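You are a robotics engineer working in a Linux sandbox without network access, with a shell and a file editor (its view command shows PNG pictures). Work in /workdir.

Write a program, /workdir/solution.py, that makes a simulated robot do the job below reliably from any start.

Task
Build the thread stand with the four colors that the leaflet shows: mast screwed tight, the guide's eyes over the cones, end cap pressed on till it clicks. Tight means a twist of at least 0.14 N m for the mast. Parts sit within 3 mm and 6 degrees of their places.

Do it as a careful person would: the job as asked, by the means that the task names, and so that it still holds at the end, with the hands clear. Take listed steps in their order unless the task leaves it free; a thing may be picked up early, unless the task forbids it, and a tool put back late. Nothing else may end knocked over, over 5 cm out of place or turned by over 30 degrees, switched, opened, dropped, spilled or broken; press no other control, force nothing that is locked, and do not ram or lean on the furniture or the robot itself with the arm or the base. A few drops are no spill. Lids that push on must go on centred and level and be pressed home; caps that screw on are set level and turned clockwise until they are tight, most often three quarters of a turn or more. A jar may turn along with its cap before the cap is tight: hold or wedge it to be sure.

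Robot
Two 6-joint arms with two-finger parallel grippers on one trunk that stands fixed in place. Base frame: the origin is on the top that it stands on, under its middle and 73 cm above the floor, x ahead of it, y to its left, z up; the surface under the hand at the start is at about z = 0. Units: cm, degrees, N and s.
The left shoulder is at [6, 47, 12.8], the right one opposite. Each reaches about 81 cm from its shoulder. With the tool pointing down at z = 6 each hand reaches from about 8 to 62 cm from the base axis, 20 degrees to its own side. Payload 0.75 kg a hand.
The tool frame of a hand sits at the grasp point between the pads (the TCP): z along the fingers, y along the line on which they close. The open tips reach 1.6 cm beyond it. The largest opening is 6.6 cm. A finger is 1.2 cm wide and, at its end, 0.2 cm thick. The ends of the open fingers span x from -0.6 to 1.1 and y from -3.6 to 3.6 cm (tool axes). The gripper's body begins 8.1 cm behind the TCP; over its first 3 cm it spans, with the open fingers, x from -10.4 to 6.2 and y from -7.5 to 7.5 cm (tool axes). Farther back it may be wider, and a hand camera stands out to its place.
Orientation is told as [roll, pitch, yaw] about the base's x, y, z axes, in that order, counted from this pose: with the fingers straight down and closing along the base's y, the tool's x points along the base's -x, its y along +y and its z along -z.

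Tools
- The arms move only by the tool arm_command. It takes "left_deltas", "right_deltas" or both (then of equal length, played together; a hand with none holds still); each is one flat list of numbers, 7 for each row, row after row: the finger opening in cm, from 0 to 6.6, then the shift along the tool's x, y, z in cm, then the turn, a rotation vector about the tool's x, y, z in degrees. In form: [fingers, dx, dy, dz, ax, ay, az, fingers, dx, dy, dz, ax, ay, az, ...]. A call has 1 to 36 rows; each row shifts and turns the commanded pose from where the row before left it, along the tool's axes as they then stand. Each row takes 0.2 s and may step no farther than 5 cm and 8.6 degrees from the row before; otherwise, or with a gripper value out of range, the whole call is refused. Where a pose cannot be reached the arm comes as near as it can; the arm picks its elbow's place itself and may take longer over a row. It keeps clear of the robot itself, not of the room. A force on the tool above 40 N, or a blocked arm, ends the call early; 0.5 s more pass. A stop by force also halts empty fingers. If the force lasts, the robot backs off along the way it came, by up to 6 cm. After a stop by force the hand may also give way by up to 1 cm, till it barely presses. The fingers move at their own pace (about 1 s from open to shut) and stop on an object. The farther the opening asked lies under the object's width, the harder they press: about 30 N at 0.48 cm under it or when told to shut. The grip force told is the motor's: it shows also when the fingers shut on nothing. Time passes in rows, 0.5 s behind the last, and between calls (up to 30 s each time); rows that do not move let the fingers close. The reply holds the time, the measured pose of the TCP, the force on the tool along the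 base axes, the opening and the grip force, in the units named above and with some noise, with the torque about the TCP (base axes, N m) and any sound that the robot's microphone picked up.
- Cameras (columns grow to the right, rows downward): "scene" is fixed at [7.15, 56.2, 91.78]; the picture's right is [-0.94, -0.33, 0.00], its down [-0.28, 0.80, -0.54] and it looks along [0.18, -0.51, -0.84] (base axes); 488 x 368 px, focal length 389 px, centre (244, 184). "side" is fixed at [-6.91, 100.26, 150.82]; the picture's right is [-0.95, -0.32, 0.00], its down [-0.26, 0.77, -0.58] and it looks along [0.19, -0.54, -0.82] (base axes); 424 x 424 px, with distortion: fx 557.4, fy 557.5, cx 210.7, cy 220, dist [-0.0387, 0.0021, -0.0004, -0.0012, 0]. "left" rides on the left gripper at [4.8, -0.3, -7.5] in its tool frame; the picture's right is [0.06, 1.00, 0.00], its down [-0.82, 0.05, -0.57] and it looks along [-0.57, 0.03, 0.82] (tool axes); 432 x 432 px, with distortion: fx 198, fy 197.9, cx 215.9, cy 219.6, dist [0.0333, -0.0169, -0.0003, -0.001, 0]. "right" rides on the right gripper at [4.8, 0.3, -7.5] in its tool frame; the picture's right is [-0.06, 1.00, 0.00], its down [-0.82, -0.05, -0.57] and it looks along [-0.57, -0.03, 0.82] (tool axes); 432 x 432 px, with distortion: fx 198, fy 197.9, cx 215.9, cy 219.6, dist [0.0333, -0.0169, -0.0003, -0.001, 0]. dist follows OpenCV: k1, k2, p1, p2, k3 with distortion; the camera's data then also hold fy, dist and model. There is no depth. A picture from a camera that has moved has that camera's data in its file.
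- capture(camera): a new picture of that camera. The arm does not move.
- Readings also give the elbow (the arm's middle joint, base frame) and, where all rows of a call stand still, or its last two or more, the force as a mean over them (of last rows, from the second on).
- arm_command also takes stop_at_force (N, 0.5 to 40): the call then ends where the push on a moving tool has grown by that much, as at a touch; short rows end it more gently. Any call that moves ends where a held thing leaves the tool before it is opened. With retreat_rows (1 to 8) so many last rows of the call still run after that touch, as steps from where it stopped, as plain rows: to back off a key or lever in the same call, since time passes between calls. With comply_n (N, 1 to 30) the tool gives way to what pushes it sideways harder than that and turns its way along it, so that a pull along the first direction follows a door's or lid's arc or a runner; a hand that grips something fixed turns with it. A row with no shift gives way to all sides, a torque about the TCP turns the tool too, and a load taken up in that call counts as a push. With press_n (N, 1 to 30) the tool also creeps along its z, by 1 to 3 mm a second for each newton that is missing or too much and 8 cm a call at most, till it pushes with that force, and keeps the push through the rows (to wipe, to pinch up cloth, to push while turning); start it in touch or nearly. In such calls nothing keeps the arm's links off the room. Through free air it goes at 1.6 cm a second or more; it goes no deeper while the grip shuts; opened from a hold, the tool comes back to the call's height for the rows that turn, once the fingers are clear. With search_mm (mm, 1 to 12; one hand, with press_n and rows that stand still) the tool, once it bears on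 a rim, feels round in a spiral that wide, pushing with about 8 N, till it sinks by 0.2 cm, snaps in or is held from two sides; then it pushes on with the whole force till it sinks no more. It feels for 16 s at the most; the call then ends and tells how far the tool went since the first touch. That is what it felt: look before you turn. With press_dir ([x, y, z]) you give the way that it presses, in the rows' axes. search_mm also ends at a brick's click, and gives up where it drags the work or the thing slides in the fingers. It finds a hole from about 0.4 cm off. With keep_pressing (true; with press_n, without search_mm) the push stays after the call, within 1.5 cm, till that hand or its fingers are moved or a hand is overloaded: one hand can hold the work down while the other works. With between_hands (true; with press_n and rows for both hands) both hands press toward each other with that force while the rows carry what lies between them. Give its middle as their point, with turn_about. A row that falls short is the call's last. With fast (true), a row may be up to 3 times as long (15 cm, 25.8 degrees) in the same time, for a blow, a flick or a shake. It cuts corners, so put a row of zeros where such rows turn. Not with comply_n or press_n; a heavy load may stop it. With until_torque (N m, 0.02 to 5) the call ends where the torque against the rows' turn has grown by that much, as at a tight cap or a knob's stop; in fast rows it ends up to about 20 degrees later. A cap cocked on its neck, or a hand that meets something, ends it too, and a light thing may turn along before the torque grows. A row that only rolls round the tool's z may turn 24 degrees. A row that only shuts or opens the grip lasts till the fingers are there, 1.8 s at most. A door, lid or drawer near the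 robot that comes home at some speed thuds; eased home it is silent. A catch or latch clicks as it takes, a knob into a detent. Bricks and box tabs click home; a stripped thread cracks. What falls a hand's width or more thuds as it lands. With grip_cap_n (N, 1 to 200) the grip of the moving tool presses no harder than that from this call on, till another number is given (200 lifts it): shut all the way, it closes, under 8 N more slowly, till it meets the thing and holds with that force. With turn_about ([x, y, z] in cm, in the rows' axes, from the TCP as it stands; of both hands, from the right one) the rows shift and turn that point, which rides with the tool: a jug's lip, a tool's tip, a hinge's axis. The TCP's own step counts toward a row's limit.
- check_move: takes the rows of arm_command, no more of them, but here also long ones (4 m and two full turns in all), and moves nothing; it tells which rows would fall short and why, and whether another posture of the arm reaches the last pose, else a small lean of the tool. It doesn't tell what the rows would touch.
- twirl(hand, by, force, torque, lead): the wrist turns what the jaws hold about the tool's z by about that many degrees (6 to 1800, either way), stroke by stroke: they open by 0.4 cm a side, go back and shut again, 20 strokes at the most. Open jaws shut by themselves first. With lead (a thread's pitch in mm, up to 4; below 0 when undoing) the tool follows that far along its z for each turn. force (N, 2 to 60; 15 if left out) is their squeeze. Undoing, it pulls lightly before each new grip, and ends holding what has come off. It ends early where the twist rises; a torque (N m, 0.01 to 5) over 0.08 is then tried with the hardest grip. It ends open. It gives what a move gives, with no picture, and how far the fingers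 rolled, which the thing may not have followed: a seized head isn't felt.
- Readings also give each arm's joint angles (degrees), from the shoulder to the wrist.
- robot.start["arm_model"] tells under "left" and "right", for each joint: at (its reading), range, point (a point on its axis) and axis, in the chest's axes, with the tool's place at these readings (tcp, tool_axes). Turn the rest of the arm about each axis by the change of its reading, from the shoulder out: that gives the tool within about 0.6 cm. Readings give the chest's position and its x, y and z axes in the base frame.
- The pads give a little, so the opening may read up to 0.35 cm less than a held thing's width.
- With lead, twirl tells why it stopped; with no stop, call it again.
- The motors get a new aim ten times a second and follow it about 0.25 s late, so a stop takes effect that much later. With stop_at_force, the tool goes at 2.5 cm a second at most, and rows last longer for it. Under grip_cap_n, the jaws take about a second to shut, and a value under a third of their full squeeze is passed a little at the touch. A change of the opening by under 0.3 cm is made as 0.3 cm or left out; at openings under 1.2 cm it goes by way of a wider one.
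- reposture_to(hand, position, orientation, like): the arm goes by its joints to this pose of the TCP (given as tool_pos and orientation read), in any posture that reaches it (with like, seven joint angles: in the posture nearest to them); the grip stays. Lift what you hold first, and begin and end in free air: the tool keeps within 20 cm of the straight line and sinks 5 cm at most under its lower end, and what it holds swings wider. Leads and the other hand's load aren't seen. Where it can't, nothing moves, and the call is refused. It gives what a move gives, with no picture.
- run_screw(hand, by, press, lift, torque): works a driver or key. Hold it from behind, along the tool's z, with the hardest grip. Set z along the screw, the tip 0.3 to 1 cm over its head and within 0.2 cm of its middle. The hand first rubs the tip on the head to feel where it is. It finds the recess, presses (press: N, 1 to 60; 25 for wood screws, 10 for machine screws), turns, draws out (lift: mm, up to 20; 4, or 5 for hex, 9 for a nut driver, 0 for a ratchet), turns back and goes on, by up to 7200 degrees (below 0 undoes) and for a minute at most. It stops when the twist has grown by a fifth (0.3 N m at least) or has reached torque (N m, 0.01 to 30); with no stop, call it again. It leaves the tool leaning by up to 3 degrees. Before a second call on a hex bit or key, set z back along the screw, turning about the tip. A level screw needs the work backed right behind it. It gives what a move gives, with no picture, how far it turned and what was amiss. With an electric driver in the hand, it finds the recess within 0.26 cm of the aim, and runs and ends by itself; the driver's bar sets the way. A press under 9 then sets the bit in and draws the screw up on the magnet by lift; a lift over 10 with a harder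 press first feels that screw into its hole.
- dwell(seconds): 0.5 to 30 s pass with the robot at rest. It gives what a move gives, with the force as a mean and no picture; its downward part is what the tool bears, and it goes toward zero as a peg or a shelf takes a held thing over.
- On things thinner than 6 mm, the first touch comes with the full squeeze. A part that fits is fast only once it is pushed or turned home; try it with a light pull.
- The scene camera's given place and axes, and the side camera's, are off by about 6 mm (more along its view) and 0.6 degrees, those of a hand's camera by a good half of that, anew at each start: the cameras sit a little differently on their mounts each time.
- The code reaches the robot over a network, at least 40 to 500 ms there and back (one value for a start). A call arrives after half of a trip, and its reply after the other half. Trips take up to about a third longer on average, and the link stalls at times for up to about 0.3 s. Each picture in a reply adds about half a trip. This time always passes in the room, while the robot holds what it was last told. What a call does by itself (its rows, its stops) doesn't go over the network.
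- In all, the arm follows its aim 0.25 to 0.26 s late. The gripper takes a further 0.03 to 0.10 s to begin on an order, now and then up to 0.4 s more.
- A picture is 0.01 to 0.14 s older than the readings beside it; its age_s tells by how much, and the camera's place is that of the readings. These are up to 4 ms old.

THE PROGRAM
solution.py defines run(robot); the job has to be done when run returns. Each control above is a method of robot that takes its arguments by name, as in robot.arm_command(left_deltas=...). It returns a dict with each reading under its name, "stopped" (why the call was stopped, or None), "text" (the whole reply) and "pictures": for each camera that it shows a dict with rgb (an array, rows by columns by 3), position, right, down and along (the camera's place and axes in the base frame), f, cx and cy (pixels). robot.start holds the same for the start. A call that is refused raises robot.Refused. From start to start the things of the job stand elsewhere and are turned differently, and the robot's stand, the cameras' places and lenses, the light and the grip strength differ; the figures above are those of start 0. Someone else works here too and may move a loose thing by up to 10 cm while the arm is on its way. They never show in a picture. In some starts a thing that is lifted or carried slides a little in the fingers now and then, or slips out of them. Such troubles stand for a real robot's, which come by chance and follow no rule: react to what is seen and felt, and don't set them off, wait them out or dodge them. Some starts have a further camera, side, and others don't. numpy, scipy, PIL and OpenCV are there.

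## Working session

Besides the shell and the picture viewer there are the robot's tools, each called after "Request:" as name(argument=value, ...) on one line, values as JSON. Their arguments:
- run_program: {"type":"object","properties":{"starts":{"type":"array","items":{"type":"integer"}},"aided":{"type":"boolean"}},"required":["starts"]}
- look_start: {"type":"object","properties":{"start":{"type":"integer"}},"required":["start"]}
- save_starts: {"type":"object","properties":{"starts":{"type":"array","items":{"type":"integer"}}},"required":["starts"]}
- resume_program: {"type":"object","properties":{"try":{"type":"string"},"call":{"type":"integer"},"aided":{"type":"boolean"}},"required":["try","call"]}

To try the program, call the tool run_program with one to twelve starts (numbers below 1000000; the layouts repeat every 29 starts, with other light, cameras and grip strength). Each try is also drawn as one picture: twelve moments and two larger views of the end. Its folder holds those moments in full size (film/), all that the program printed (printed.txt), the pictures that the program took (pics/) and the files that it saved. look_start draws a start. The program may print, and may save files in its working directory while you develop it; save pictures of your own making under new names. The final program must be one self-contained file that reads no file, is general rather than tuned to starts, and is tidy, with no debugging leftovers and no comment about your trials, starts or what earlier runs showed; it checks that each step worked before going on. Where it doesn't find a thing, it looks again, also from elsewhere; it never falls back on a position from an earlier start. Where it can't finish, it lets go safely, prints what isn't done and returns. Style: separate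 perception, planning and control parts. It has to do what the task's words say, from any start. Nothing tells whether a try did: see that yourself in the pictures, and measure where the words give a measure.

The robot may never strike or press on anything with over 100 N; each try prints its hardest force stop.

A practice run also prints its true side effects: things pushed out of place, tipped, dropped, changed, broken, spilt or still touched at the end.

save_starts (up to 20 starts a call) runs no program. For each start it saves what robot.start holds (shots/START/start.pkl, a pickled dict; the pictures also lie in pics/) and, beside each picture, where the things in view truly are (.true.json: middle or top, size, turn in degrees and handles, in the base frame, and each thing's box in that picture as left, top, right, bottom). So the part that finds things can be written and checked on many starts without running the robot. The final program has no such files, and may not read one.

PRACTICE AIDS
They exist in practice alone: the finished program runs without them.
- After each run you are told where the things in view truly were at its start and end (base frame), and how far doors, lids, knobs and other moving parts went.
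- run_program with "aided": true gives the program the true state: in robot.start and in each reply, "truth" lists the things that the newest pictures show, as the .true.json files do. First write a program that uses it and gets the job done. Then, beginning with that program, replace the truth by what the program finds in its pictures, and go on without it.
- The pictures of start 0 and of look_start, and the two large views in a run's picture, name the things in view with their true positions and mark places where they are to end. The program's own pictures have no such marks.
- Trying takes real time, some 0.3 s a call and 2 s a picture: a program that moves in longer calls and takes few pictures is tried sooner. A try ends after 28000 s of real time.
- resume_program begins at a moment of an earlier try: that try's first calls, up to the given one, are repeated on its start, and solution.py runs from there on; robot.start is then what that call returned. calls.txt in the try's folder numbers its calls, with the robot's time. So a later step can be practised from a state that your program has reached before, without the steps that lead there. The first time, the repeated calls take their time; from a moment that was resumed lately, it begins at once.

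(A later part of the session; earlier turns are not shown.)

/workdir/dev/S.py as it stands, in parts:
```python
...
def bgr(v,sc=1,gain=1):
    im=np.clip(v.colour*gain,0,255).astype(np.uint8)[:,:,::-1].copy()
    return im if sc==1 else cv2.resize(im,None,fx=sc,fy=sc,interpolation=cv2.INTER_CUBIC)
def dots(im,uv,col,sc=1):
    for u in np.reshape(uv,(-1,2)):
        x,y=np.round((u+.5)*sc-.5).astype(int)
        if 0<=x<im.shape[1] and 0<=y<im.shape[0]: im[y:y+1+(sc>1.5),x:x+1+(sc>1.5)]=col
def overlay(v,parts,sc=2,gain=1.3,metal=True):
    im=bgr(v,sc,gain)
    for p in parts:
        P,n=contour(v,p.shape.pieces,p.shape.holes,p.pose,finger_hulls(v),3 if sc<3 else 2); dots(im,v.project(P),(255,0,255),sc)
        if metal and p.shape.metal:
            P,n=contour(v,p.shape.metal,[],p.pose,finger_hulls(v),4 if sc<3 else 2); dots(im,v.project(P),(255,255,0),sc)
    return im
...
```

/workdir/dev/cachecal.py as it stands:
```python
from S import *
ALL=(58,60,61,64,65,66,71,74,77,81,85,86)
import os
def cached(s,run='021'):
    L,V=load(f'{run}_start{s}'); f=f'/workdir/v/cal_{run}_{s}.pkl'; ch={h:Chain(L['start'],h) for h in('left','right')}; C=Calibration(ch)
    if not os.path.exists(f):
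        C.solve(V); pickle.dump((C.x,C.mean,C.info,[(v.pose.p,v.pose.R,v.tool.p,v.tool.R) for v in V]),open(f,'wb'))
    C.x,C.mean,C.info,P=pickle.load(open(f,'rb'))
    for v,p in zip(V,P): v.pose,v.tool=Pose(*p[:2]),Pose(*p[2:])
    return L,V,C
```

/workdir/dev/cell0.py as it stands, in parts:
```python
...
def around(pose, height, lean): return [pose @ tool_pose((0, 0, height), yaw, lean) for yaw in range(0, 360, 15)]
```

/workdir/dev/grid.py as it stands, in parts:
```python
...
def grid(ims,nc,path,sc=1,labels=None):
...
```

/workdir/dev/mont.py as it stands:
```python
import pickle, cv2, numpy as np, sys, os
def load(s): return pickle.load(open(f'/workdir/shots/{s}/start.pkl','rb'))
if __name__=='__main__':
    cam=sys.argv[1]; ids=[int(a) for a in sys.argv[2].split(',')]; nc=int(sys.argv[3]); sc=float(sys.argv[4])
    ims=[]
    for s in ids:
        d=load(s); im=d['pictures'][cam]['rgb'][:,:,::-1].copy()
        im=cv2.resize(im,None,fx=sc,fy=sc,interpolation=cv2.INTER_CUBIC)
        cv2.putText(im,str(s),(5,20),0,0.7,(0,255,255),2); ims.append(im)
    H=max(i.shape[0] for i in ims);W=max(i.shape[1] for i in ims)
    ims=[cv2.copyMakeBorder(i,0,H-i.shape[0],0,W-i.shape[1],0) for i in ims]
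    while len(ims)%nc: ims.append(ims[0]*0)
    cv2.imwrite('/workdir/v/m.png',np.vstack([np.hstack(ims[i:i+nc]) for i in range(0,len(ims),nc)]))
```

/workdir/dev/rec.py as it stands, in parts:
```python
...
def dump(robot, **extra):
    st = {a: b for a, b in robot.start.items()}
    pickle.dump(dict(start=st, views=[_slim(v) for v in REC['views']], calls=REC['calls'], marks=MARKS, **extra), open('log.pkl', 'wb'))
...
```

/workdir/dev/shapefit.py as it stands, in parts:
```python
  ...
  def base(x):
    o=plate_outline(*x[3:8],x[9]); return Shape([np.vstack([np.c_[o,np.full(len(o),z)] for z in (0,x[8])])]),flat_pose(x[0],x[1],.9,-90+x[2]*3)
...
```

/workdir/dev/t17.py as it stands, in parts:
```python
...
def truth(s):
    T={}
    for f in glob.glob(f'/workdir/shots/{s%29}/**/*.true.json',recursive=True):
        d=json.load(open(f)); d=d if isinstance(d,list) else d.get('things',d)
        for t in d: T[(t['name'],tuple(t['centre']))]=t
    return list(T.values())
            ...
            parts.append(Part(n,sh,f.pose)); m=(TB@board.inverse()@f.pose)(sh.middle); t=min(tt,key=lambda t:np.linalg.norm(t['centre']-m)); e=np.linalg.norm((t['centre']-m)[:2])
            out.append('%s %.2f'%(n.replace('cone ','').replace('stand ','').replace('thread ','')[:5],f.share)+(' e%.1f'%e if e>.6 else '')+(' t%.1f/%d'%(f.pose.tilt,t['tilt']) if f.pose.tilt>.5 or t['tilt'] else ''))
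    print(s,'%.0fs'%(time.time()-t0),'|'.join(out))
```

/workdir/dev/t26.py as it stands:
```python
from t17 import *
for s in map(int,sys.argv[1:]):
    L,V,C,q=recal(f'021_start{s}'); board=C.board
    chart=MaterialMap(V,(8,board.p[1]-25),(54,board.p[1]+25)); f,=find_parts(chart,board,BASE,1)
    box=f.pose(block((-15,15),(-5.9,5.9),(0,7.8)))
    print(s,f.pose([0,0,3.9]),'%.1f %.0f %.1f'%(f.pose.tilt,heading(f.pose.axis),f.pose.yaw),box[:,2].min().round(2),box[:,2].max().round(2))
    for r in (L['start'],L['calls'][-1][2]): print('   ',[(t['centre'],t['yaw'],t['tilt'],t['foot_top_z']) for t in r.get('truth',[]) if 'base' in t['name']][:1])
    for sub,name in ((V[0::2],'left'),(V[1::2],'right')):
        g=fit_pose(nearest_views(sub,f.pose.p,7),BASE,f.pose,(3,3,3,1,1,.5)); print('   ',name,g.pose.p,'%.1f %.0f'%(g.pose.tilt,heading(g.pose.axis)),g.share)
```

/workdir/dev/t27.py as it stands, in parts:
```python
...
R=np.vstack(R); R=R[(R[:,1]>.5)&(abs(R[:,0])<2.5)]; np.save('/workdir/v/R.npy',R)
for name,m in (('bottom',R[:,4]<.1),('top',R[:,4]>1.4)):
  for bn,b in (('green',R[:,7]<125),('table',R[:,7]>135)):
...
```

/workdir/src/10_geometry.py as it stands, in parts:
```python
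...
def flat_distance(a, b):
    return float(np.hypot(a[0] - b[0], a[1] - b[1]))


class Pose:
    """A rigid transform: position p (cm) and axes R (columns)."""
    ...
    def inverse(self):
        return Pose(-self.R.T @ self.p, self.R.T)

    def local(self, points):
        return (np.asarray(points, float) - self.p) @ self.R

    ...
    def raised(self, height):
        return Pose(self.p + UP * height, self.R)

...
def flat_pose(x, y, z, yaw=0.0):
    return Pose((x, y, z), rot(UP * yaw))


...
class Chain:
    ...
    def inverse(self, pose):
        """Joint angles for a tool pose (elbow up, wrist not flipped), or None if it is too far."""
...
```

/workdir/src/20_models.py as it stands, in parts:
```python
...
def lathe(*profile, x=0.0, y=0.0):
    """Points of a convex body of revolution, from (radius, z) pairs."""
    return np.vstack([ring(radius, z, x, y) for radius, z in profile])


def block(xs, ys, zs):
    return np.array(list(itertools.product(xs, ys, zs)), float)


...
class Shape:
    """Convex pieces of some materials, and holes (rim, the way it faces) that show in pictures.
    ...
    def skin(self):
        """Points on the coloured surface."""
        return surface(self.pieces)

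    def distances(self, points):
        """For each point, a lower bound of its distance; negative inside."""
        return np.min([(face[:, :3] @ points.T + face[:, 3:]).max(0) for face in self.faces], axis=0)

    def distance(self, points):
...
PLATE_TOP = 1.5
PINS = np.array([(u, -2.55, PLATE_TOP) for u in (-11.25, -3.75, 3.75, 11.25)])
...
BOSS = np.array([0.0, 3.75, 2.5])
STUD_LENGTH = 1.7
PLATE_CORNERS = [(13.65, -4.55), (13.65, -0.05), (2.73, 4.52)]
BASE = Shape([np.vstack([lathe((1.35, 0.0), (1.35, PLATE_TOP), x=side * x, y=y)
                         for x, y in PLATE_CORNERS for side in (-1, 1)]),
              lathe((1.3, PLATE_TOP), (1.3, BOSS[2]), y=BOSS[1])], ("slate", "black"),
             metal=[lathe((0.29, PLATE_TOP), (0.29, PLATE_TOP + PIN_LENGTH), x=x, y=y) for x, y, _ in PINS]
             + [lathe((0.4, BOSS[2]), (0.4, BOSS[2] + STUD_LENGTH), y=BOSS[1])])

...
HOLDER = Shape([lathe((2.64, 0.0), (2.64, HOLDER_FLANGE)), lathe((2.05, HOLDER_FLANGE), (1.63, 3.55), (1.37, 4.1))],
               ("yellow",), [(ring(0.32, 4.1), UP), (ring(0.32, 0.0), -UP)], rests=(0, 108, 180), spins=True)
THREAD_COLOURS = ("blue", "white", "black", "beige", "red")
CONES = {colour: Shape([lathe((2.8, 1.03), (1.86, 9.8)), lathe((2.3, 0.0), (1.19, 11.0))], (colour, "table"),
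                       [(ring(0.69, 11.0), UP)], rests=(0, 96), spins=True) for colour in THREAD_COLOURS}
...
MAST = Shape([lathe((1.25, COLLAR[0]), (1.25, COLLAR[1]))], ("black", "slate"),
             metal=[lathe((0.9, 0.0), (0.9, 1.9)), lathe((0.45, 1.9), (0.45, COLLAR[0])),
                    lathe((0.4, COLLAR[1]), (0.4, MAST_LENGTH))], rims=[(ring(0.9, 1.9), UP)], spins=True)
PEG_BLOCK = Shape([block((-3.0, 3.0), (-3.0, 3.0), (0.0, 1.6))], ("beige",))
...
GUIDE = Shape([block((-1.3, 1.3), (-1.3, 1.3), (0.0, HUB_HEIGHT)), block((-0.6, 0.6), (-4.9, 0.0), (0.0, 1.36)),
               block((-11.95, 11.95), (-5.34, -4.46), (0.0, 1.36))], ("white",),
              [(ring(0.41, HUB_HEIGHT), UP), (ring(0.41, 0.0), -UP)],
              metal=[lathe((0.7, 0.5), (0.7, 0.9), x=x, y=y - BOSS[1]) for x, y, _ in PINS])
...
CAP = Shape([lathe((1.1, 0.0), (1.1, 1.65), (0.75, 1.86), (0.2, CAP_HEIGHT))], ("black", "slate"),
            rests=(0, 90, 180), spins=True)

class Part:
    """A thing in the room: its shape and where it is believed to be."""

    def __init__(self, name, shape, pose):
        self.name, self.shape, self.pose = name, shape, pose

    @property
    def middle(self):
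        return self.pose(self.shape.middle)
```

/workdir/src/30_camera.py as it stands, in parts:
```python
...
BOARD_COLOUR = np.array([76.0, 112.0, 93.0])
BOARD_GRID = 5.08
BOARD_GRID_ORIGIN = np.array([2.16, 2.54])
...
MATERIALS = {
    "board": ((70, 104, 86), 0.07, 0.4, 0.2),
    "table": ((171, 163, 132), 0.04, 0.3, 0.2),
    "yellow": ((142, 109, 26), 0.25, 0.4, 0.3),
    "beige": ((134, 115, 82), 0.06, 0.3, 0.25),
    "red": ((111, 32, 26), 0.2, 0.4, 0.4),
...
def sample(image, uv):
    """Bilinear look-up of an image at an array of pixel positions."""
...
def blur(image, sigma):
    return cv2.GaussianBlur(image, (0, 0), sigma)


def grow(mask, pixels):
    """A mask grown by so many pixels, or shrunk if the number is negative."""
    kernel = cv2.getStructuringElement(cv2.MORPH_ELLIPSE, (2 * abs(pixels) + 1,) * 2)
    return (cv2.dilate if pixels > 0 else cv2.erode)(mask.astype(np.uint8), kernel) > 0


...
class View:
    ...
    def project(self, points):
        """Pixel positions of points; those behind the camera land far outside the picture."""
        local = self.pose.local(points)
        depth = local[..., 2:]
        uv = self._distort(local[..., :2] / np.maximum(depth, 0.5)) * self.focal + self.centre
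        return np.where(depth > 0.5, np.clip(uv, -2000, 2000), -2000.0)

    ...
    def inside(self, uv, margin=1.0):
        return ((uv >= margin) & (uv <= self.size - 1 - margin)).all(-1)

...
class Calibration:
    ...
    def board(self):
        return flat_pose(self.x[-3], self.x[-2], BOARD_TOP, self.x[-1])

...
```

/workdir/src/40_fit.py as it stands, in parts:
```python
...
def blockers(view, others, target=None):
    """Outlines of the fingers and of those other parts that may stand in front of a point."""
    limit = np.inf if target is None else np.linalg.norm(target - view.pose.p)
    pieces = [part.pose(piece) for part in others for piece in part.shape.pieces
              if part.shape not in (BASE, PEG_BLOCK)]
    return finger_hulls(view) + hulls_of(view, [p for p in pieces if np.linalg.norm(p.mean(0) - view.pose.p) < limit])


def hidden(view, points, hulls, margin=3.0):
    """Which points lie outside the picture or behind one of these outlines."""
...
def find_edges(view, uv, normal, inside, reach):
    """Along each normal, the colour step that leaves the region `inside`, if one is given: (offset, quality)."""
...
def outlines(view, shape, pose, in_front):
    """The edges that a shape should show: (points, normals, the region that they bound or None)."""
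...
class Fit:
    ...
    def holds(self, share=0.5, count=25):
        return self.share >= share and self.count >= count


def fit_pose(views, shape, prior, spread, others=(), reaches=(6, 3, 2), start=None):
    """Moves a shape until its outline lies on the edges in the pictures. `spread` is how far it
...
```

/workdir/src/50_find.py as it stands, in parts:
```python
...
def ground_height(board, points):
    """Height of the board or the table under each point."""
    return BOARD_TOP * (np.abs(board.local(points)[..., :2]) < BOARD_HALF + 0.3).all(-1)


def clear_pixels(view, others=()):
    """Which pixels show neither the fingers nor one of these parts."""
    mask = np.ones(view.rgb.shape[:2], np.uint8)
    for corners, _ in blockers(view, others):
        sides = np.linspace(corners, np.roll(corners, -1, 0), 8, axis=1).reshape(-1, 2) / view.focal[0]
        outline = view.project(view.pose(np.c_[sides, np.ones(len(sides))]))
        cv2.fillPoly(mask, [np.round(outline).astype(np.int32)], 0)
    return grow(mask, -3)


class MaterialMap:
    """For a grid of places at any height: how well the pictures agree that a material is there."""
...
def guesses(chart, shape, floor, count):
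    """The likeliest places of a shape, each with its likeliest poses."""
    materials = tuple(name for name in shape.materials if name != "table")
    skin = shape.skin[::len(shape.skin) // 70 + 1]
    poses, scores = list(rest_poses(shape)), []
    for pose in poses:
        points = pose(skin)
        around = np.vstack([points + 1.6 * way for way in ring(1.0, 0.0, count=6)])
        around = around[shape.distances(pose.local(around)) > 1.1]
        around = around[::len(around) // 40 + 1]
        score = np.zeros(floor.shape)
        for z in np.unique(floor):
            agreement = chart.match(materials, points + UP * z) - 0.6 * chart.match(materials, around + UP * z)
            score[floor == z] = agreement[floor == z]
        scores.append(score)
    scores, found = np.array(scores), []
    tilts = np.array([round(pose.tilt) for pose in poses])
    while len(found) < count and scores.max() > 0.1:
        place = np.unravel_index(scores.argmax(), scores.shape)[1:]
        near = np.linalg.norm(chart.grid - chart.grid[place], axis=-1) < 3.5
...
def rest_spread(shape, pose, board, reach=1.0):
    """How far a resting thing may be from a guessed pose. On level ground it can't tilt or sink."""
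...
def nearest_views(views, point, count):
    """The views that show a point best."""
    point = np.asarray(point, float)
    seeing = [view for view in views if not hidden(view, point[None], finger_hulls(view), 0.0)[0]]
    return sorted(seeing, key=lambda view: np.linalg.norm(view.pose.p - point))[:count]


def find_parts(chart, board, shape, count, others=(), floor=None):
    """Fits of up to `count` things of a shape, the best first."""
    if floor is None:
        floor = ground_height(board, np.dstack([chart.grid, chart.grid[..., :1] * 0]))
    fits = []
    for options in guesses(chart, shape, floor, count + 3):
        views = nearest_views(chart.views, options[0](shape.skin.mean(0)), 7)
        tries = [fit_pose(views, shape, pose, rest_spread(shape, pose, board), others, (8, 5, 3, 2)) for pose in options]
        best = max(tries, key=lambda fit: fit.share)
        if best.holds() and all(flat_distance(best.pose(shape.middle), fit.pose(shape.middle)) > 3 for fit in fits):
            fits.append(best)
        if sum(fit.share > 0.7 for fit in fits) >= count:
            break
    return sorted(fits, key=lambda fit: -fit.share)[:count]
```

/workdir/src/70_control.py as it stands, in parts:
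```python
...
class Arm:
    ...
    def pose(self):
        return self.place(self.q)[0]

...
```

```bash
cd /workdir; python3 - <<'E'
p='src/20_models.py'; s=open(p).read()
s=s.replace('''lathe((1.35, 0.0), (1.35, PLATE_TOP), x=side * x, y=y)''','''lathe((1.35, 0.5), (1.35, PLATE_TOP), x=side * x, y=y)''')
s=s.replace('''             + [lathe((0.4, BOSS[2]), (0.4, BOSS[2] + STUD_LENGTH), y=BOSS[1])])''','''             + [lathe((0.4, BOSS[2]), (0.4, BOSS[2] + STUD_LENGTH), y=BOSS[1]), block((-12, 12), (-4, 0), (0, 0.5))])''')
open(p,'w').write(s)
E
sed -i 's/R\[:,4\]<.1/R[:,4]<.7/' dev/t27.py; python3 dev/t27.py; python3 dev/t26.py 58 60 64 65 61 74 | grep -v '^    \[' 
```

```text
bottom green 2649 dz,dr,px [-0.04 -0.03 -0.04] dz,px [-0.04 -0.2 ] -0.17 0.62
      0 0.5 1031 -0.02
      0.5 1 475 0.07
      1 2 849 0.06
      2 3 260 -0.09
      3 5 34 -0.08
bottom table 87 dz,dr,px [-0.15 -0.29  1.74] dz,px [-0.03  0.11] 0.13 0.51
      0 0.5 35 0.06
      0.5 1 14 0.08
      1 2 34 0.04
top green 4569 dz,dr,px [-0.02 -0.02  0.17] dz,px [-0.03  0.05] -0.0 0.3
      0 0.5 586 0.09
      0.5 1 1063 0.02
      1 2 1554 0.02
      2 3 645 0.01
      3 5 678 -0.04
      5 9 43 -0.46
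top table 595 dz,dr,px [-0.02 -0.02  0.16] dz,px [-0.02  0.02] -0.01 0.35
      0 0.5 25 0.08
      0.5 1 52 -0.0
      1 2 225 -0.04
      2 3 182 -0.1
      3 5 88 -0.03
      5 9 23 0.17
58 [20.11  3.89  4.45] 5.2 -174 109.8 -0.26 9.17
    left [20.39  3.89  0.3 ] 5.4 170 0.9518072289156626
    right [20.47  3.89  0.64] 5.6 -175 0.956989247311828
60 [23.47 13.32  4.56] 3.3 -176 -56.8 -0.06 9.17
    left [23.7  13.33  0.64] 3.2 -177 0.9325842696629213
    right [23.66 13.32  0.77] 3.3 178 0.9882697947214076
64 [22.68  1.77  4.58] 3.3 -173 -123.9 -0.14 9.29
    left [22.92  1.79  0.67] 3.7 -177 0.9915966386554622
    right [22.9   1.8   0.68] 3.3 -174 0.9570200573065902
65 [23.65 -0.59  4.53] 1.6 177 129.9 0.24 8.82
    left [23.76 -0.58  0.66] 1.4 174 0.9617486338797814
    right [23.7  -0.56  0.63] 2.7 -177 0.9754385964912281
61 [26.39 -3.68  4.82] 0.1 -115 -114.2 0.91 8.74
    left [26.4  -3.65  0.97] 0.3 -52 0.9754253308128544
    right [26.38 -3.67  0.87] 0.4 -7 0.967687074829932
74 [29.9  2.   4.8] 0.0 -95 -89.7 0.9 8.71
    left [29.9   1.99  0.89] 0.6 -142 0.9620060790273556
    right [29.9   2.02  0.9 ] 0.6 169 0.8981481481481481
```

```bash
cd /workdir; cat dev/leaf0.py; python3 - <<'E'
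import sys; sys.path.insert(0,'dev')
from t17 import *
for s in (0,2,3,6,7,8,13,16,19,23,27,28):
    print(s,[{k:v for k,v in t.items() if k!='box'} for t in truth(s) if 'leaf' in t['name']][:1])
print(set(t['name'] for t in truth(0)))
E
```

```text
import sys; sys.path.insert(0,'/workdir/dev')
from mont import *
ims=[]
for s in [0,1,2,3,4,5,6,7,8,9,10,11,12,13,14,15]:
    d=load(s); im=d['pictures']['left']['rgb'][::-1,::-1,::-1][:250].copy()
    cv2.putText(im,str(s),(5,20),0,0.7,(0,255,255),2); ims.append(im)
cv2.imwrite('/workdir/v/m.png',np.vstack([np.hstack(ims[i:i+4]) for i in range(0,len(ims),4)]))
0 [{'name': 'leaflet', 'centre': [60.9, 11.4, 13.3], 'size': [42.0, 19.3, 26.5], 'yaw': -86.0, 'tilt': 0, 'foot_top_z': [0.0, 26.5]}]
2 [{'name': 'leaflet', 'centre': [60.6, 19.6, 13.3], 'size': [42.0, 19.3, 26.5], 'yaw': -89.0, 'tilt': 0, 'foot_top_z': [0.0, 26.5]}]
3 [{'name': 'leaflet', 'centre': [60.6, 7.0, 13.3], 'size': [42.0, 19.3, 26.5], 'yaw': -90.0, 'tilt': 0, 'foot_top_z': [0.0, 26.5]}]
6 [{'name': 'leaflet', 'centre': [59.7, 10.6, 13.3], 'size': [42.0, 19.3, 26.5], 'yaw': -90.0, 'tilt': 0, 'foot_top_z': [0.0, 26.5]}]
7 [{'name': 'leaflet', 'centre': [61.9, 15.3, 13.3], 'size': [42.0, 19.3, 26.5], 'yaw': -85.0, 'tilt': 0, 'foot_top_z': [0.0, 26.5]}]
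8 [{'name': 'leaflet', 'centre': [61.9, 18.8, 13.3], 'size': [42.0, 19.3, 26.5], 'yaw': -87.0, 'tilt': 0, 'foot_top_z': [0.0, 26.5]}]
13 [{'name': 'leaflet', 'centre': [63.3, 9.2, 13.3], 'size': [42.0, 19.3, 26.5], 'yaw': -89.0, 'tilt': 0, 'foot_top_z': [0.0, 26.5]}]
16 [{'name': 'leaflet', 'centre': [62.8, 17.3, 13.3], 'size': [42.0, 19.3, 26.5], 'yaw': -88.0, 'tilt': 0, 'foot_top_z': [0.0, 26.5]}]
19 [{'name': 'leaflet', 'centre': [61.8, 13.1, 13.3], 'size': [42.0, 19.3, 26.5], 'yaw': -91.0, 'tilt': 0, 'foot_top_z': [0.0, 26.5]}]
23 [{'name': 'leaflet', 'centre': [62.2, 15.8, 13.3], 'size': [42.0, 19.3, 26.5], 'yaw': -93.0, 'tilt': 0, 'foot_top_z': [0.0, 26.5]}]
27 [{'name': 'leaflet', 'centre': [62.1, 21.5, 13.3], 'size': [42.0, 19.3, 26.5], 'yaw': -93.0, 'tilt': 0, 'foot_top_z': [0.0, 26.5]}]
28 [{'name': 'leaflet', 'centre': [60.0, 18.5, 13.3], 'size': [42.0, 19.3, 26.5], 'yaw': -89.0, 'tilt': 0, 'foot_top_z': [0.0, 26.5]}]
{'black thread cone', 'leaflet', 'cone stand base', 'thread guide', 'peg block', 'blue thread cone', 'mast', 'end cap', 'beige thread cone', 'white thread cone', 'cone holder', 'red thread cone', 'green work board'}
```

```bash
cd /workdir; cat > dev/t28.py <<'E'
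from t17 import *
from cachecal import *
from scipy.optimize import minimize
def sheet(x,y,yaw,lean):
    a=np.radians(lean); return flat_pose(x,y,0,yaw)@Pose((0,0,0),np.array([[0,-1,0],[np.sin(a),0,np.cos(a)],[-np.cos(a),0,np.sin(a)]]).T)
def rect(v,P,res=.1,lim=(24,-2,33)):
    u,w=np.meshgrid(np.arange(-lim[0],lim[0],res),np.arange(lim[2],lim[1],-res)); pts=P(np.stack([u,w,0*u],-1)); uv=v.project(pts)
    if 'clear' not in v.cache: v.cache['clear']=clear_pixels(v).astype(np.float32)
    return sample(v.colour,uv),v.inside(uv,3)&(sample(v.cache['clear'],uv)>.9)
if __name__=='__main__':
  ims=[]
  for s in map(int,sys.argv[1:]):
    L,V,C=cached(s); t=[t for t in truth(s) if 'leaf' in t['name']][0]; yaw=t['yaw']+90
    c=flat_pose(*t['centre'][:2],0,yaw)([-9.65,0,0])
    def cost(p):
        P=sheet(c[0]+p[0],c[1],yaw+p[1],30+p[2]); R=[rect(v,P,.3,(20,1,28)) for v in V[:12]]; tot=0;n=0
        G=[np.log(r.mean(2)+10) for r,m in R]; G=[g-blur(g,4) for g in G]
        for i,j in itertools.combinations(range(len(R)),2):
            m=R[i][1]&R[j][1]
            if m.sum()>800: tot+=np.corrcoef(blur(G[i],.7)[m],blur(G[j],.7)[m])[0,1]*m.sum(); n+=m.sum()
        return -tot/n
    r=min((minimize(cost,[0,0,a],method='Nelder-Mead',options=dict(initial_simplex=np.array([0,0,a])+np.vstack([np.zeros(3),np.eye(3)*[1,1,2]]),xatol=.05,fatol=1e-3)) for a in (0,-5)),key=lambda r:r.fun); p=r.x; print(s,c,yaw,p,r.fun)
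    P=sheet(c[0]+p[0],c[1],yaw+p[1],30+p[2]); R=[rect(v,P,.055) for v in V]; W=[m*np.linalg.norm(v.pose.p-P([0,14,0]))**-6 for (r,m),v in zip(R,V)]
    ims.append(np.clip(1.2*sum(r*w[...,None] for (r,m),w in zip(R,W))/(sum(W)[...,None]+1e-30),0,255).astype(np.uint8)[:,:,::-1])
  grid(ims,2,'/workdir/v/m.png')
E
python3 dev/t28.py 58 60 66 85
```

```text
58 [51.27 10.73  0.  ] 4.0 [-0.73 -0.62 -0.25] -0.9663965580209718
60 [50.95 19.43  0.  ] 1.0 [-0.31  0.34  0.02] -0.9452095414351235
66 [52.26 18.29  0.  ] 3.0 [-0.2  -0.01 -0.16] -0.9646362737512698
85 [52.46 22.01  0.  ] -3.0 [-0.63 -0.7  -0.06] -0.9620064502999685
```

View /workdir/v/m.png

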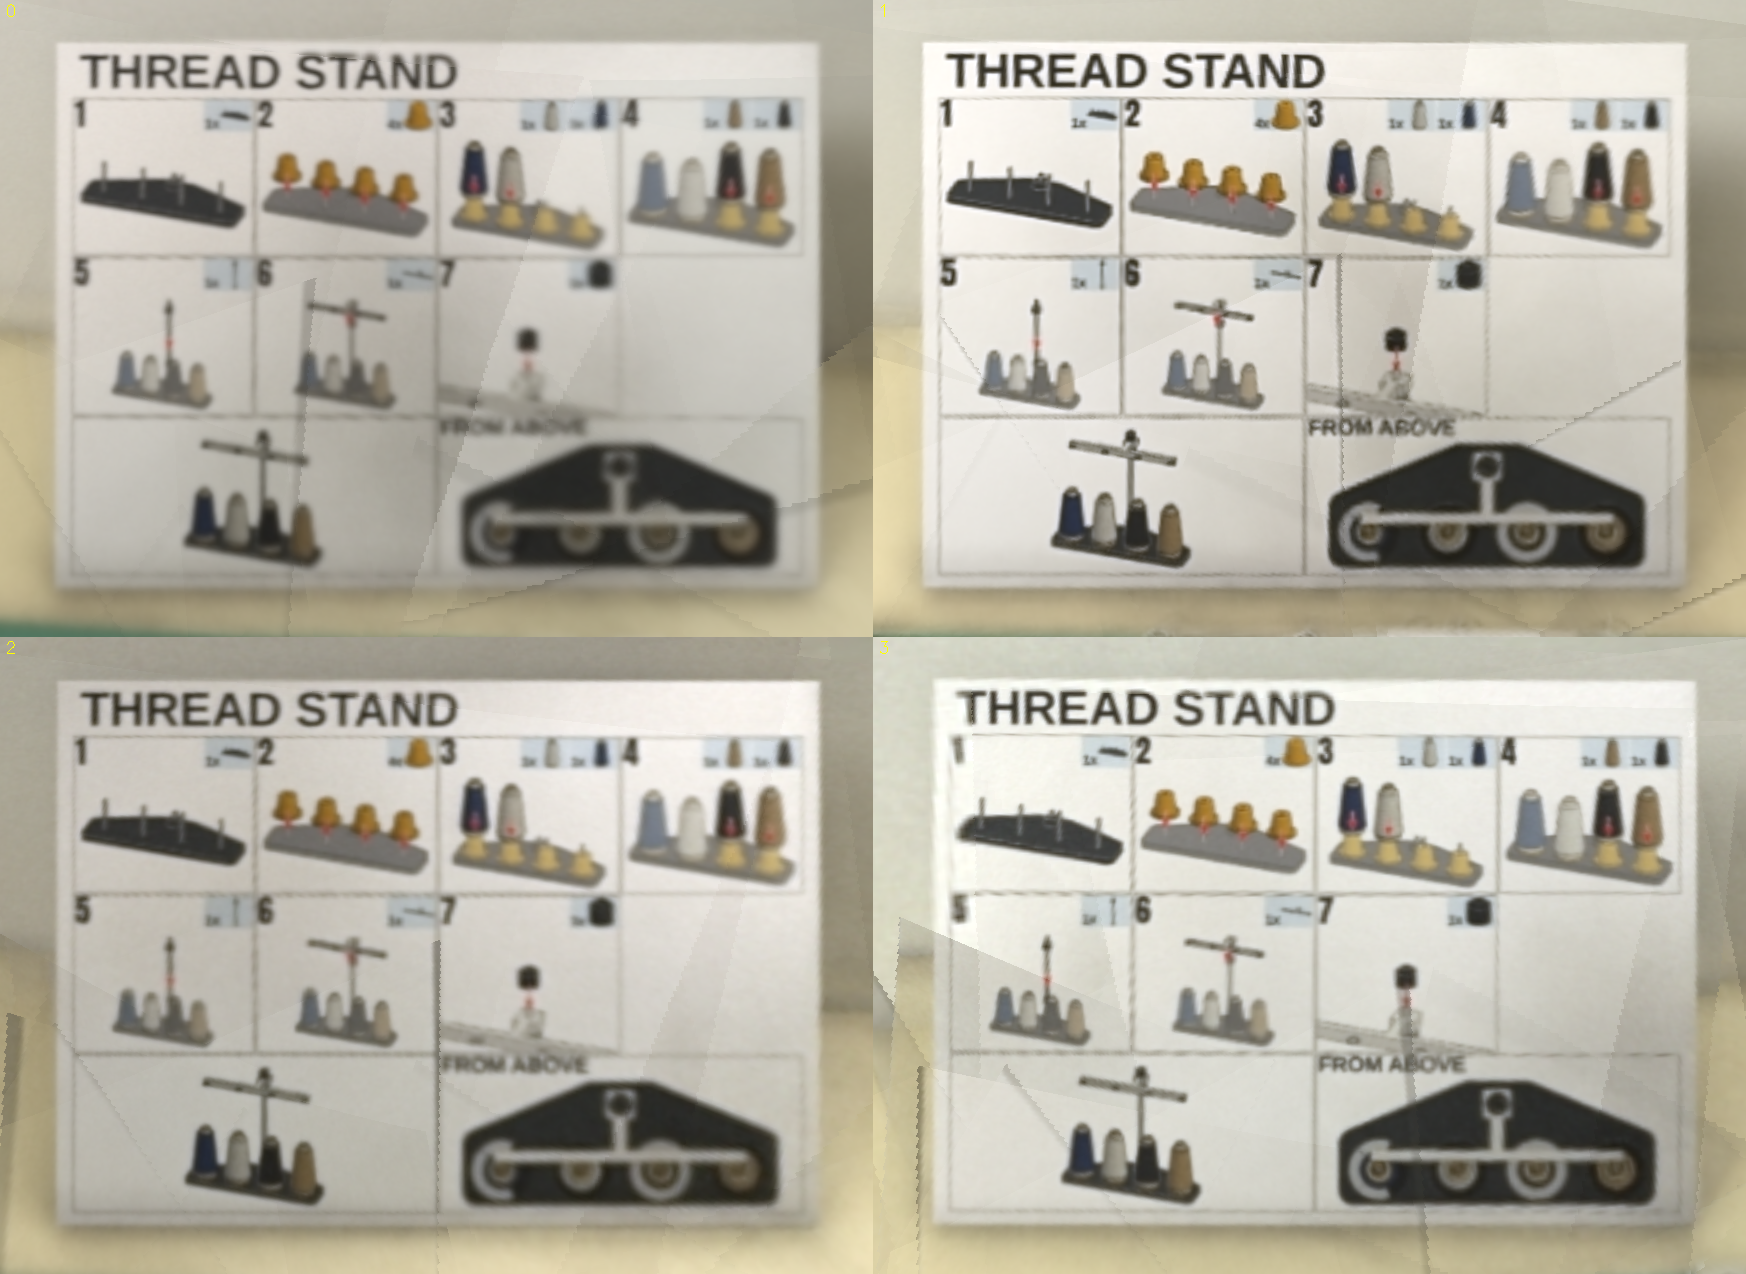

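```bash
cd /workdir; python3 - <<'E'
p='src/20_models.py'; s=open(p).read()
s=s.replace('''

class Part:''','''

def on_leaflet(spots, lift=0.0):
    """Points of the leaning sheet, from (right, up) places on it."""
    right, up = np.moveaxis(np.asarray(spots, float), -1, 0)
    return np.stack([0.5 * up - lift, -right, 0.866 * up], -1)


# The leaflet is known by its two dark drawings of the base. Each cone is drawn in its step and
# in the finished stand, in the order of PINS; bare paper lies beside each drawing.
LEAFLET_PLATES = [[(1.33, 1.85), (1.33, 5.6), (8.3, 8.53), (11.78, 8.53), (18.7, 5.6), (18.7, 1.85)],
                  [(-19.63, 22.0), (-18.9, 23.1), (-13.85, 23.15), (-10.66, 21.83), (-10.66, 21.1), (-11.3, 20.46)]]
LEAFLET = Shape([np.vstack([on_leaflet(plate), on_leaflet(plate, 0.02)]) for plate in LEAFLET_PLATES], ("black", "slate"),
                plain=[np.vstack([block((0.0, 19.8), (-21, 21), (0.0,)), on_leaflet([(-21, 30.6), (21, 30.6)])])])
LEAFLET_CONES = [[(1.99, 24.05), (-12.87, 4.7)], [(3.97, 23.76), (-11.05, 4.4)],
                 [(16.12, 24.05), (-9.24, 4.07)], [(18.2, 23.65), (-7.48, 3.8)]]
LEAFLET_PAPER = [[(6.5, 24.0), (-15.0, 5.0)], [(6.5, 24.0), (-11.5, 7.2)],
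                 [(13.0, 25.8), (-7.5, 7.0)], [(13.0, 25.8), (-5.0, 4.5)]]


class Part:''')
s=s.replace('metal','plain').replace("Bright plain has no colour of its own: its pieces and its telling rims are kept apart.","`plain` pieces (bright metal, hidden feet) show no colour of their own, only telling `rims`.")
s=s.replace('''    def distances(self, points):
        """For each point, a lower bound of its distance; negative inside."""
        return np.min([(face[:, :3] @ points.T + face[:, 3:]).max(0) for face in self.faces], axis=0)
''','''    def distances(self, points, coloured=False):
        """For each point, a lower bound of its distance; negative inside."""
        faces = self.faces[:len(self.pieces)] if coloured else self.faces
        return np.min([(face[:, :3] @ points.T + face[:, 3:]).max(0) for face in faces], axis=0)
''')
open(p,'w').write(s)
p='src/40_fit.py'; s=open(p).read()
s=s.replace('shape.metal','shape.plain').replace('not in (BASE, PEG_BLOCK)]','not in (BASE, PEG_BLOCK, LEAFLET)]')
open(p,'w').write(s)
p='src/50_find.py'; s=open(p).read()
s=s.replace("around = around[shape.distances(pose.local(around)) > 1.1]","around = around[shape.distances(pose.local(around), coloured=True) > 1.1]")
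s=s.replace("for z in np.unique(floor):","for z in np.unique(floor[np.isfinite(floor)]):")
s=s.replace("return grow(mask, -3)","return grow(mask, -4)")
a=s.index("def find_parts")
s=s[:a]+'''def free_floor(chart, room):
    """For each place of a map, the height at which a thing could lie there; infinite where none can."""
    places = np.dstack([chart.grid, np.zeros(chart.grid.shape[:2])]).reshape(-1, 3)
    floor = ground_height(room.board, places)
    places[:, 2] = floor + 1.0
    for foot in room.feet:
        floor[np.linalg.norm((places - foot)[:, :2], axis=1) < 13] = np.inf
    for part in room.parts:
        floor[part.shape.distances(part.pose.local(places)) < (2.0 if part.shape is LEAFLET else 0.7)] = np.inf
    return floor.reshape(chart.grid.shape[:2])


def find_parts(chart, room, shape, count):
    """Fits of up to `count` things of a shape that the room doesn't hold yet, the best first."""
    fits = []
    for options in guesses(chart, shape, free_floor(chart, room), count + 4):
        views = nearest_views(chart.views, options[0](shape.skin.mean(0)), 7)
        tries = [fit_pose(views, shape, pose, rest_spread(shape, pose, room.board), room.parts, (8, 5, 3, 2))
                 for pose in options]
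        best = max(tries, key=lambda fit: fit.share)
        if best.holds() and all(flat_distance(best.pose(shape.middle), fit.pose(shape.middle)) > 3 for fit in fits):
            fits.append(best)
        if sum(fit.share > 0.7 for fit in fits) >= count:
            break
    return sorted(fits, key=lambda fit: -fit.share)[:count]


def read_colours(views, leaflet, others):
    """The cone colour that the leaflet shows for each pin, or None if the views leave a doubt."""
    patch = np.array(list(itertools.product((-0.15, 0.15), (-0.4, 0.0, 0.4))))
    known = np.log(np.array([MATERIALS[colour][0] for colour in THREAD_COLOURS]) + 10.0)
    costs = []
    for cones, papers in zip(LEAFLET_CONES, LEAFLET_PAPER):
        seen = []
        for cone, paper, view in ((c, p, view) for c, p in zip(cones, papers) for view in views):
            points = leaflet(on_leaflet(np.array([cone, paper])[:, None] + patch))
            uv = view.project(points)
            size = np.linalg.norm(uv[0, 3] - uv[0, 0]) / 0.3
            if size > 2.5 and not hidden(view, points.reshape(-1, 3), blockers(view, others), 6.0).any():
                ink, white = sample(view.colour, uv).mean(1)
                seen.append((size, np.log(ink / white * PAPER_WHITE + 10)))
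        if len(seen) < 2:
            return None
        off = np.median([colour for _, colour in sorted(seen, key=lambda s: -s[0])[:5]], axis=0) - known
        light = off.mean(1, keepdims=True)
        costs.append(np.sum(((off - light) / 0.08) ** 2, 1) + (light[:, 0] / 0.3) ** 2)
    orders = sorted((sum(cost[k] for cost, k in zip(costs, order)), order)
                    for order in itertools.permutations(range(len(THREAD_COLOURS)), len(PINS)))
    return [THREAD_COLOURS[k] for k in orders[0][1]] if orders[1][0] > orders[0][0] + 10 else None
'''
open(p,'w').write(s)
p='src/30_camera.py'; s=open(p).read()
s=s.replace("BOARD_GRID = 5.08","PAPER_WHITE = 205.0\nBOARD_GRID = 5.08")
open(p,'w').write(s)
E
sed -i 's/shape\.metal/shape.plain/g' dev/S.py
cat > dev/t29.py <<'E'
from t17 import *
from cachecal import *
class Room: pass
KINDS=[('leaflet',LEAFLET,1),('cone stand base',BASE,1),('peg block',PEG_BLOCK,1)]+[(c+' thread cone',CONES[c],1) for c in ('red','beige','blue','black','white')]+[('cone holder',HOLDER,4),('thread guide',GUIDE,1),('end cap',CAP,1)]
for s in map(int,sys.argv[1:]):
    L,V,C=cached(s); board=C.board; T=truth(s); room=Room(); room.board=board; room.feet=[c.shoulder for c in C.chains.values()]; room.parts=[]
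    tb=[t for t in T if t['name']=='green work board'][0]; TB=flat_pose(*tb['centre'][:2],.9,tb['yaw']+90)
    t0=time.time(); chart=MaterialMap(V,(8,board.p[1]-62),(72,board.p[1]+62)); out=[]
    for n,sh,k in KINDS:
        F=find_parts(chart,room,sh,k); tt=[t for t in T if t['name']==n]
        if len(F)<k: out.append('MISSING '+n)
        for f in F:
            room.parts.append(Part(n,sh,f.pose)); m=(TB@board.inverse()@f.pose)(sh.middle); t=min(tt,key=lambda t:np.linalg.norm(t['centre']-m)); e=np.linalg.norm((t['centre']-m)[:2])
            out.append('%s %.2f'%(n.replace('cone ','').replace('stand ','').replace('thread ','')[:5],f.share)+(' e%.1f'%e if e>.6 else '')+(' t%.1f/%d'%(f.pose.tilt,t['tilt']) if f.pose.tilt>.5 or t['tilt'] else ''))
            if sh is PEG_BLOCK:
                p=f.pose.raised(1.6); g=fit_pose(nearest_views(V,p([0,0,19]),7),MAST,p,(2,2,.01,.1,.1,.05)); out.append('mast %.2f t%.1f'%(g.share,g.pose.tilt)); room.parts.append(Part('mast',MAST,g.pose))
    print(s,'%.0fs'%(time.time()-t0),'|'.join(out),read_colours(V,room.parts[0].pose,room.parts))
    pickle.dump([(p.name,p.pose.p,p.pose.R) for p in room.parts],open(f'/workdir/v/parts_{s}.pkl','wb'))
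E
(python3 dev/t29.py 58 60 61 64 65 66 & python3 dev/t29.py 71 74 77 81 85 86; wait)
```

```text
71 10s MISSING leaflet|base 0.98 t0.5/0|peg b 0.80|mast 0.87 t0.2|red c 0.78|beige 0.68|MISSING blue thread cone|MISSING black thread cone|white 0.98|holde 0.78|holde 0.76|holde 0.74|holde 0.73|guide 0.78|end c 0.83 t94.6/0 None
74 9s MISSING leaflet|base 0.97|peg b 0.74|mast 0.80 t0.2|red c 0.80|beige 0.73|blue  0.61|black 0.69|white 0.96|holde 0.80|holde 0.77|holde 0.73|holde 0.73|guide 0.79|end c 0.75 e39.1 t95.3/86 None
77 9s MISSING leaflet|base 0.94|peg b 0.81|mast 0.89 t0.1|red c 0.85|beige 0.76|MISSING blue thread cone|MISSING black thread cone|white 0.75|holde 0.74|holde 0.74|holde 0.74|holde 0.71|guide 0.74|end c 0.89 t91.2/30 None
81 10s MISSING leaflet|base 0.89|peg b 0.70|mast 0.95 t0.1|red c 0.76|beige 0.67|blue  0.66|black 0.63|white 0.97|holde 0.78|holde 0.74|holde 0.72 t1.0/0|holde 0.67|guide 0.73|end c 0.88 t92.9/0 None
85 9s MISSING leaflet|base 0.97|peg b 0.74|mast 0.89 t0.1|red c 0.83|beige 0.72|blue  0.65|MISSING black thread cone|white 0.97|holde 0.80|holde 0.76|holde 0.74|holde 0.72|guide 0.77|end c 0.72 t95.4/0 None
86 10s MISSING leaflet|base 0.99|peg b 0.65|mast 0.87 t0.1|red c 0.83|beige 0.73|blue  0.80|black 0.83|MISSING white thread cone|holde 0.82|holde 0.79|holde 0.75|holde 0.69|guide 0.74|end c 0.69 e46.9 t97.1/0 None
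58 10s MISSING leaflet|base 0.93 t5.2/6|peg b 0.79|mast 0.84 t0.0|red c 0.86|beige 0.76|blue  0.72|black 0.68|white 0.96|holde 0.77|holde 0.75|holde 0.75|holde 0.70|guide 0.68|end c 0.97 None
60 9s MISSING leaflet|base 0.94 t3.3/3|peg b 0.63|mast 0.97 t0.2|red c 0.88|beige 0.76|blue  0.87|black 0.73|MISSING white thread cone|holde 0.88|holde 0.87|holde 0.74|holde 0.73|guide 0.73 t0.6/0|end c 0.99 None
61 10s MISSING leaflet|base 0.97|peg b 0.81|mast 0.90 t0.3|red c 0.82|beige 0.75|blue  0.64|MISSING black thread cone|white 0.97|holde 0.85|holde 0.77|holde 0.73|holde 0.73|guide 0.71|end c 0.97 None
64 10s MISSING leaflet|base 0.97 t3.3/4|peg b 0.82|mast 0.85 t0.3|red c 0.87|beige 0.77|blue  0.75|MISSING black thread cone|MISSING white thread cone|holde 0.77|holde 0.76|holde 0.75|holde 0.72|guide 0.67|end c 0.81 t89.1/0 None
65 9s MISSING leaflet|base 0.97 t1.6/2|peg b 0.80|mast 0.85 t0.3|red c 0.79|beige 0.72|blue  0.54|black 0.72|white 0.77|holde 0.75|holde 0.74 t15.1/15|holde 0.74|holde 0.70|guide 0.77|end c 1.00 None
66 10s MISSING leaflet|base 0.96|peg b 0.78|mast 0.91 t0.2|red c 0.71|beige 0.77|blue  0.68|black 0.59|MISSING white thread cone|holde 0.80|holde 0.76 t15.2/15|holde 0.75|holde 0.74|guide 0.59|end c 0.73 t86.2/0 None
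```

```bash
cd /workdir; cat > dev/t30.py <<'E'
from t17 import *
from cachecal import *
class Room: pass
s=int(sys.argv[1]); L,V,C=cached(s); board=C.board; room=Room(); room.board=board; room.feet=[c.shoulder for c in C.chains.values()]; room.parts=[]
chart=MaterialMap(V,(8,board.p[1]-62),(72,board.p[1]+62)); ims=[]
G=guesses(chart,LEAFLET,free_floor(chart,room),5)
for o in G: print([(p.p,round(p.yaw)) for p in o])
t=[t for t in truth(s) if 'leaf' in t['name']][0]; P=flat_pose(*t['centre'][:2],0,t['yaw']+90)@Pose((-9.9,0,0)); print(P.p,P.yaw)
vs=nearest_views(V,P(LEAFLET.skin.mean(0)),7); f=fit_pose(vs,LEAFLET,P,(.05,.05,5,1,1,.03),(),(8,5,3,2)); print(f.pose.p,f.pose.yaw,f.share,f.count)
grid([overlay(v,[Part('l',LEAFLET,f.pose)],2,1.1,False) for v in vs[:2]],2,'/workdir/v/m.png')
E
python3 dev/t30.py 66
```

```text
[(array([37.02,  4.82,  0.9 ]), -162)]
[(array([24.  , 17.86,  0.9 ]), 0)]
[(array([23.3 , 21.36,  0.9 ]), 0)]
[(array([30.72, -9.  ,  0.9 ]), 162)]
[(array([23.3 , 13.66,  0.9 ]), 0)]
[52.01 18.28  0.  ] 3.0000000000000004
[51.99 18.24  0.  ] 3.3101795419613333 0.9722772277227723 491
```

View /workdir/v/m.png

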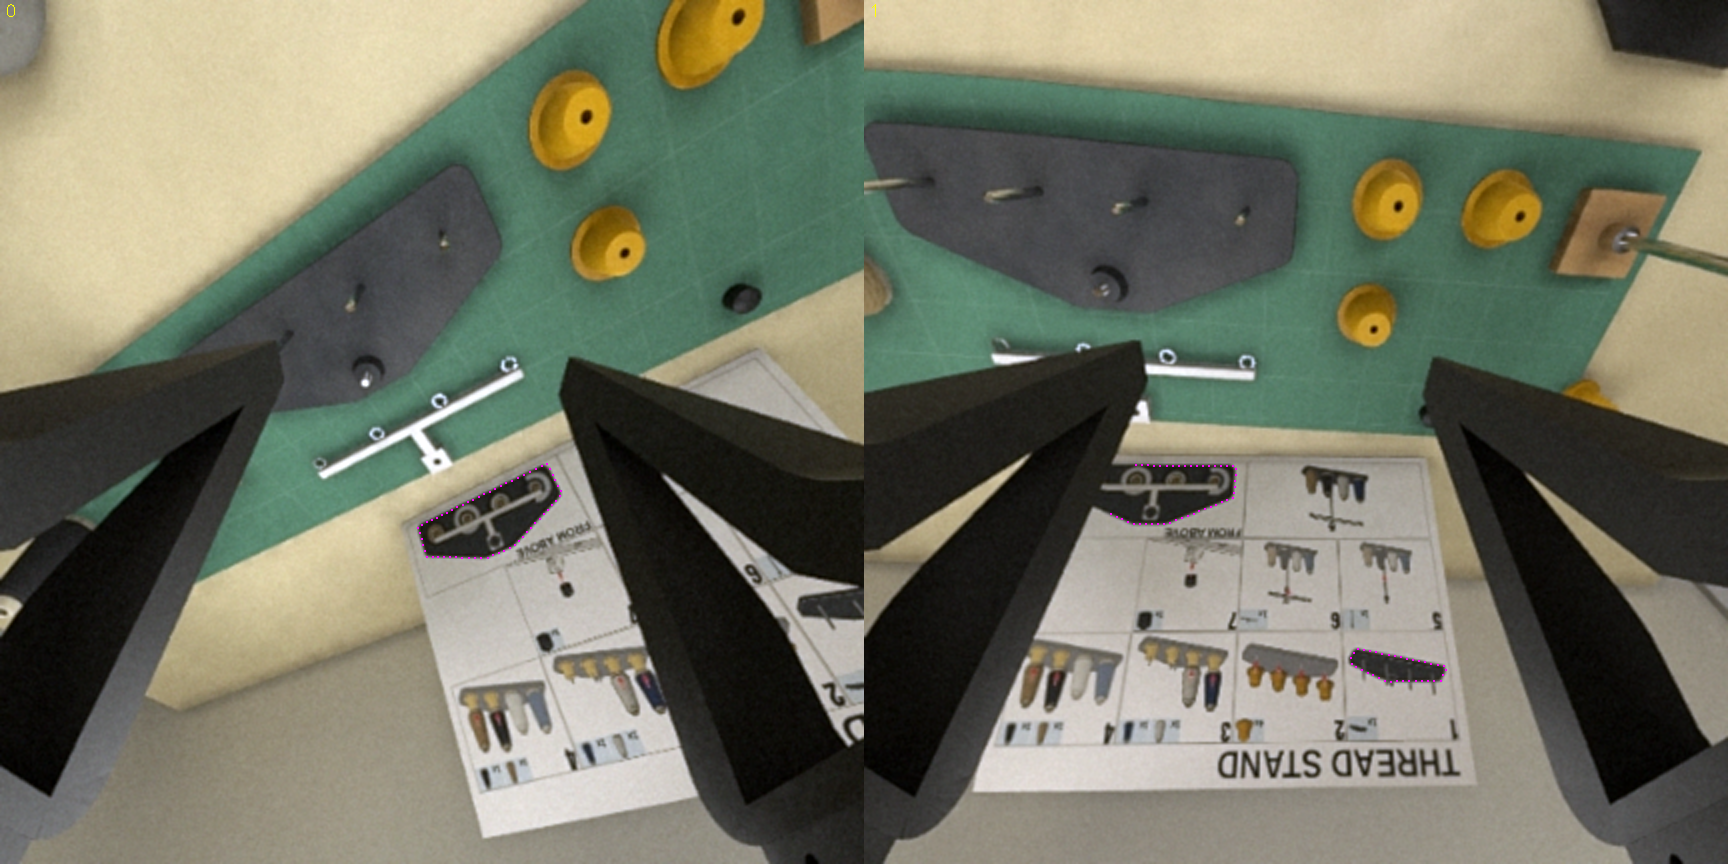

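```bash
cd /workdir; cat > dev/t31.py <<'E'
from t17 import *
from cachecal import *
def tparts(s,C):
    T=truth(s); tb=[t for t in T if t['name']=='green work board'][0]; TB=flat_pose(*tb['centre'][:2],.9,tb['yaw']+90); X=C.board@TB.inverse(); out=[]
    for t in T:
        n=t['name']; sh=CONES.get(n.split()[0]) if 'thread cone' in n else {'end cap':CAP,'cone holder':HOLDER}.get(n)
        if sh and t['tilt']==0: out.append(Part(n,sh,X@flat_pose(*t['centre'][:2],t['foot_top_z'][0])))
    return out
def marked(v,p,others,half,n=300,gain=1.6):
    c=v.project(p.middle); sc=n/2/half
    M=np.array([[sc,0,n/2-c[0]*sc],[0,sc,n/2-c[1]*sc]]); im=cv2.warpAffine(bgr(v,1,gain),M,(n,n),flags=cv2.INTER_CUBIC)
    for P,nr,ins in outlines(v,p.shape,p.pose,blockers(v,others,p.middle)):
        uv=v.project(P); off,q=find_edges(v,uv,nr,ins,2); ok=(abs(off)<1)&(q>.3)
        for m,col in ((ok,(0,255,0)),(~ok&(q>.3),(0,0,255)),(q<=.3,(255,0,255))): dots(im,((uv[m]-c)*sc+n/2+.5)/2-.5,col,2)
    return im
if __name__=='__main__':
  s=int(sys.argv[1]); L,V,C=cached(s); P=tparts(s,C); ims=[]
  for name in sys.argv[2:]:
    p=[p for p in P if name in p.name][0]; o=[q for q in P if q is not p]; vs=nearest_views(V,p.middle,7); f=fit_pose(vs,p.shape,p.pose,(.05,.05,.05,1,1,.03),o); p.pose=f.pose; print(name,f.share)
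    ims+=[marked(v,p,o,{'cap':16,'hol':30}.get(name,52)) for v in vs[:6]]
  grid(ims,6,'/workdir/v/m.png')
E
python3 dev/t31.py 66 cap hol blue beige
```

```text
cap 0.9481481481481482
hol 0.8042105263157895
blue 0.6813996316758748
beige 0.7690631808278867
```

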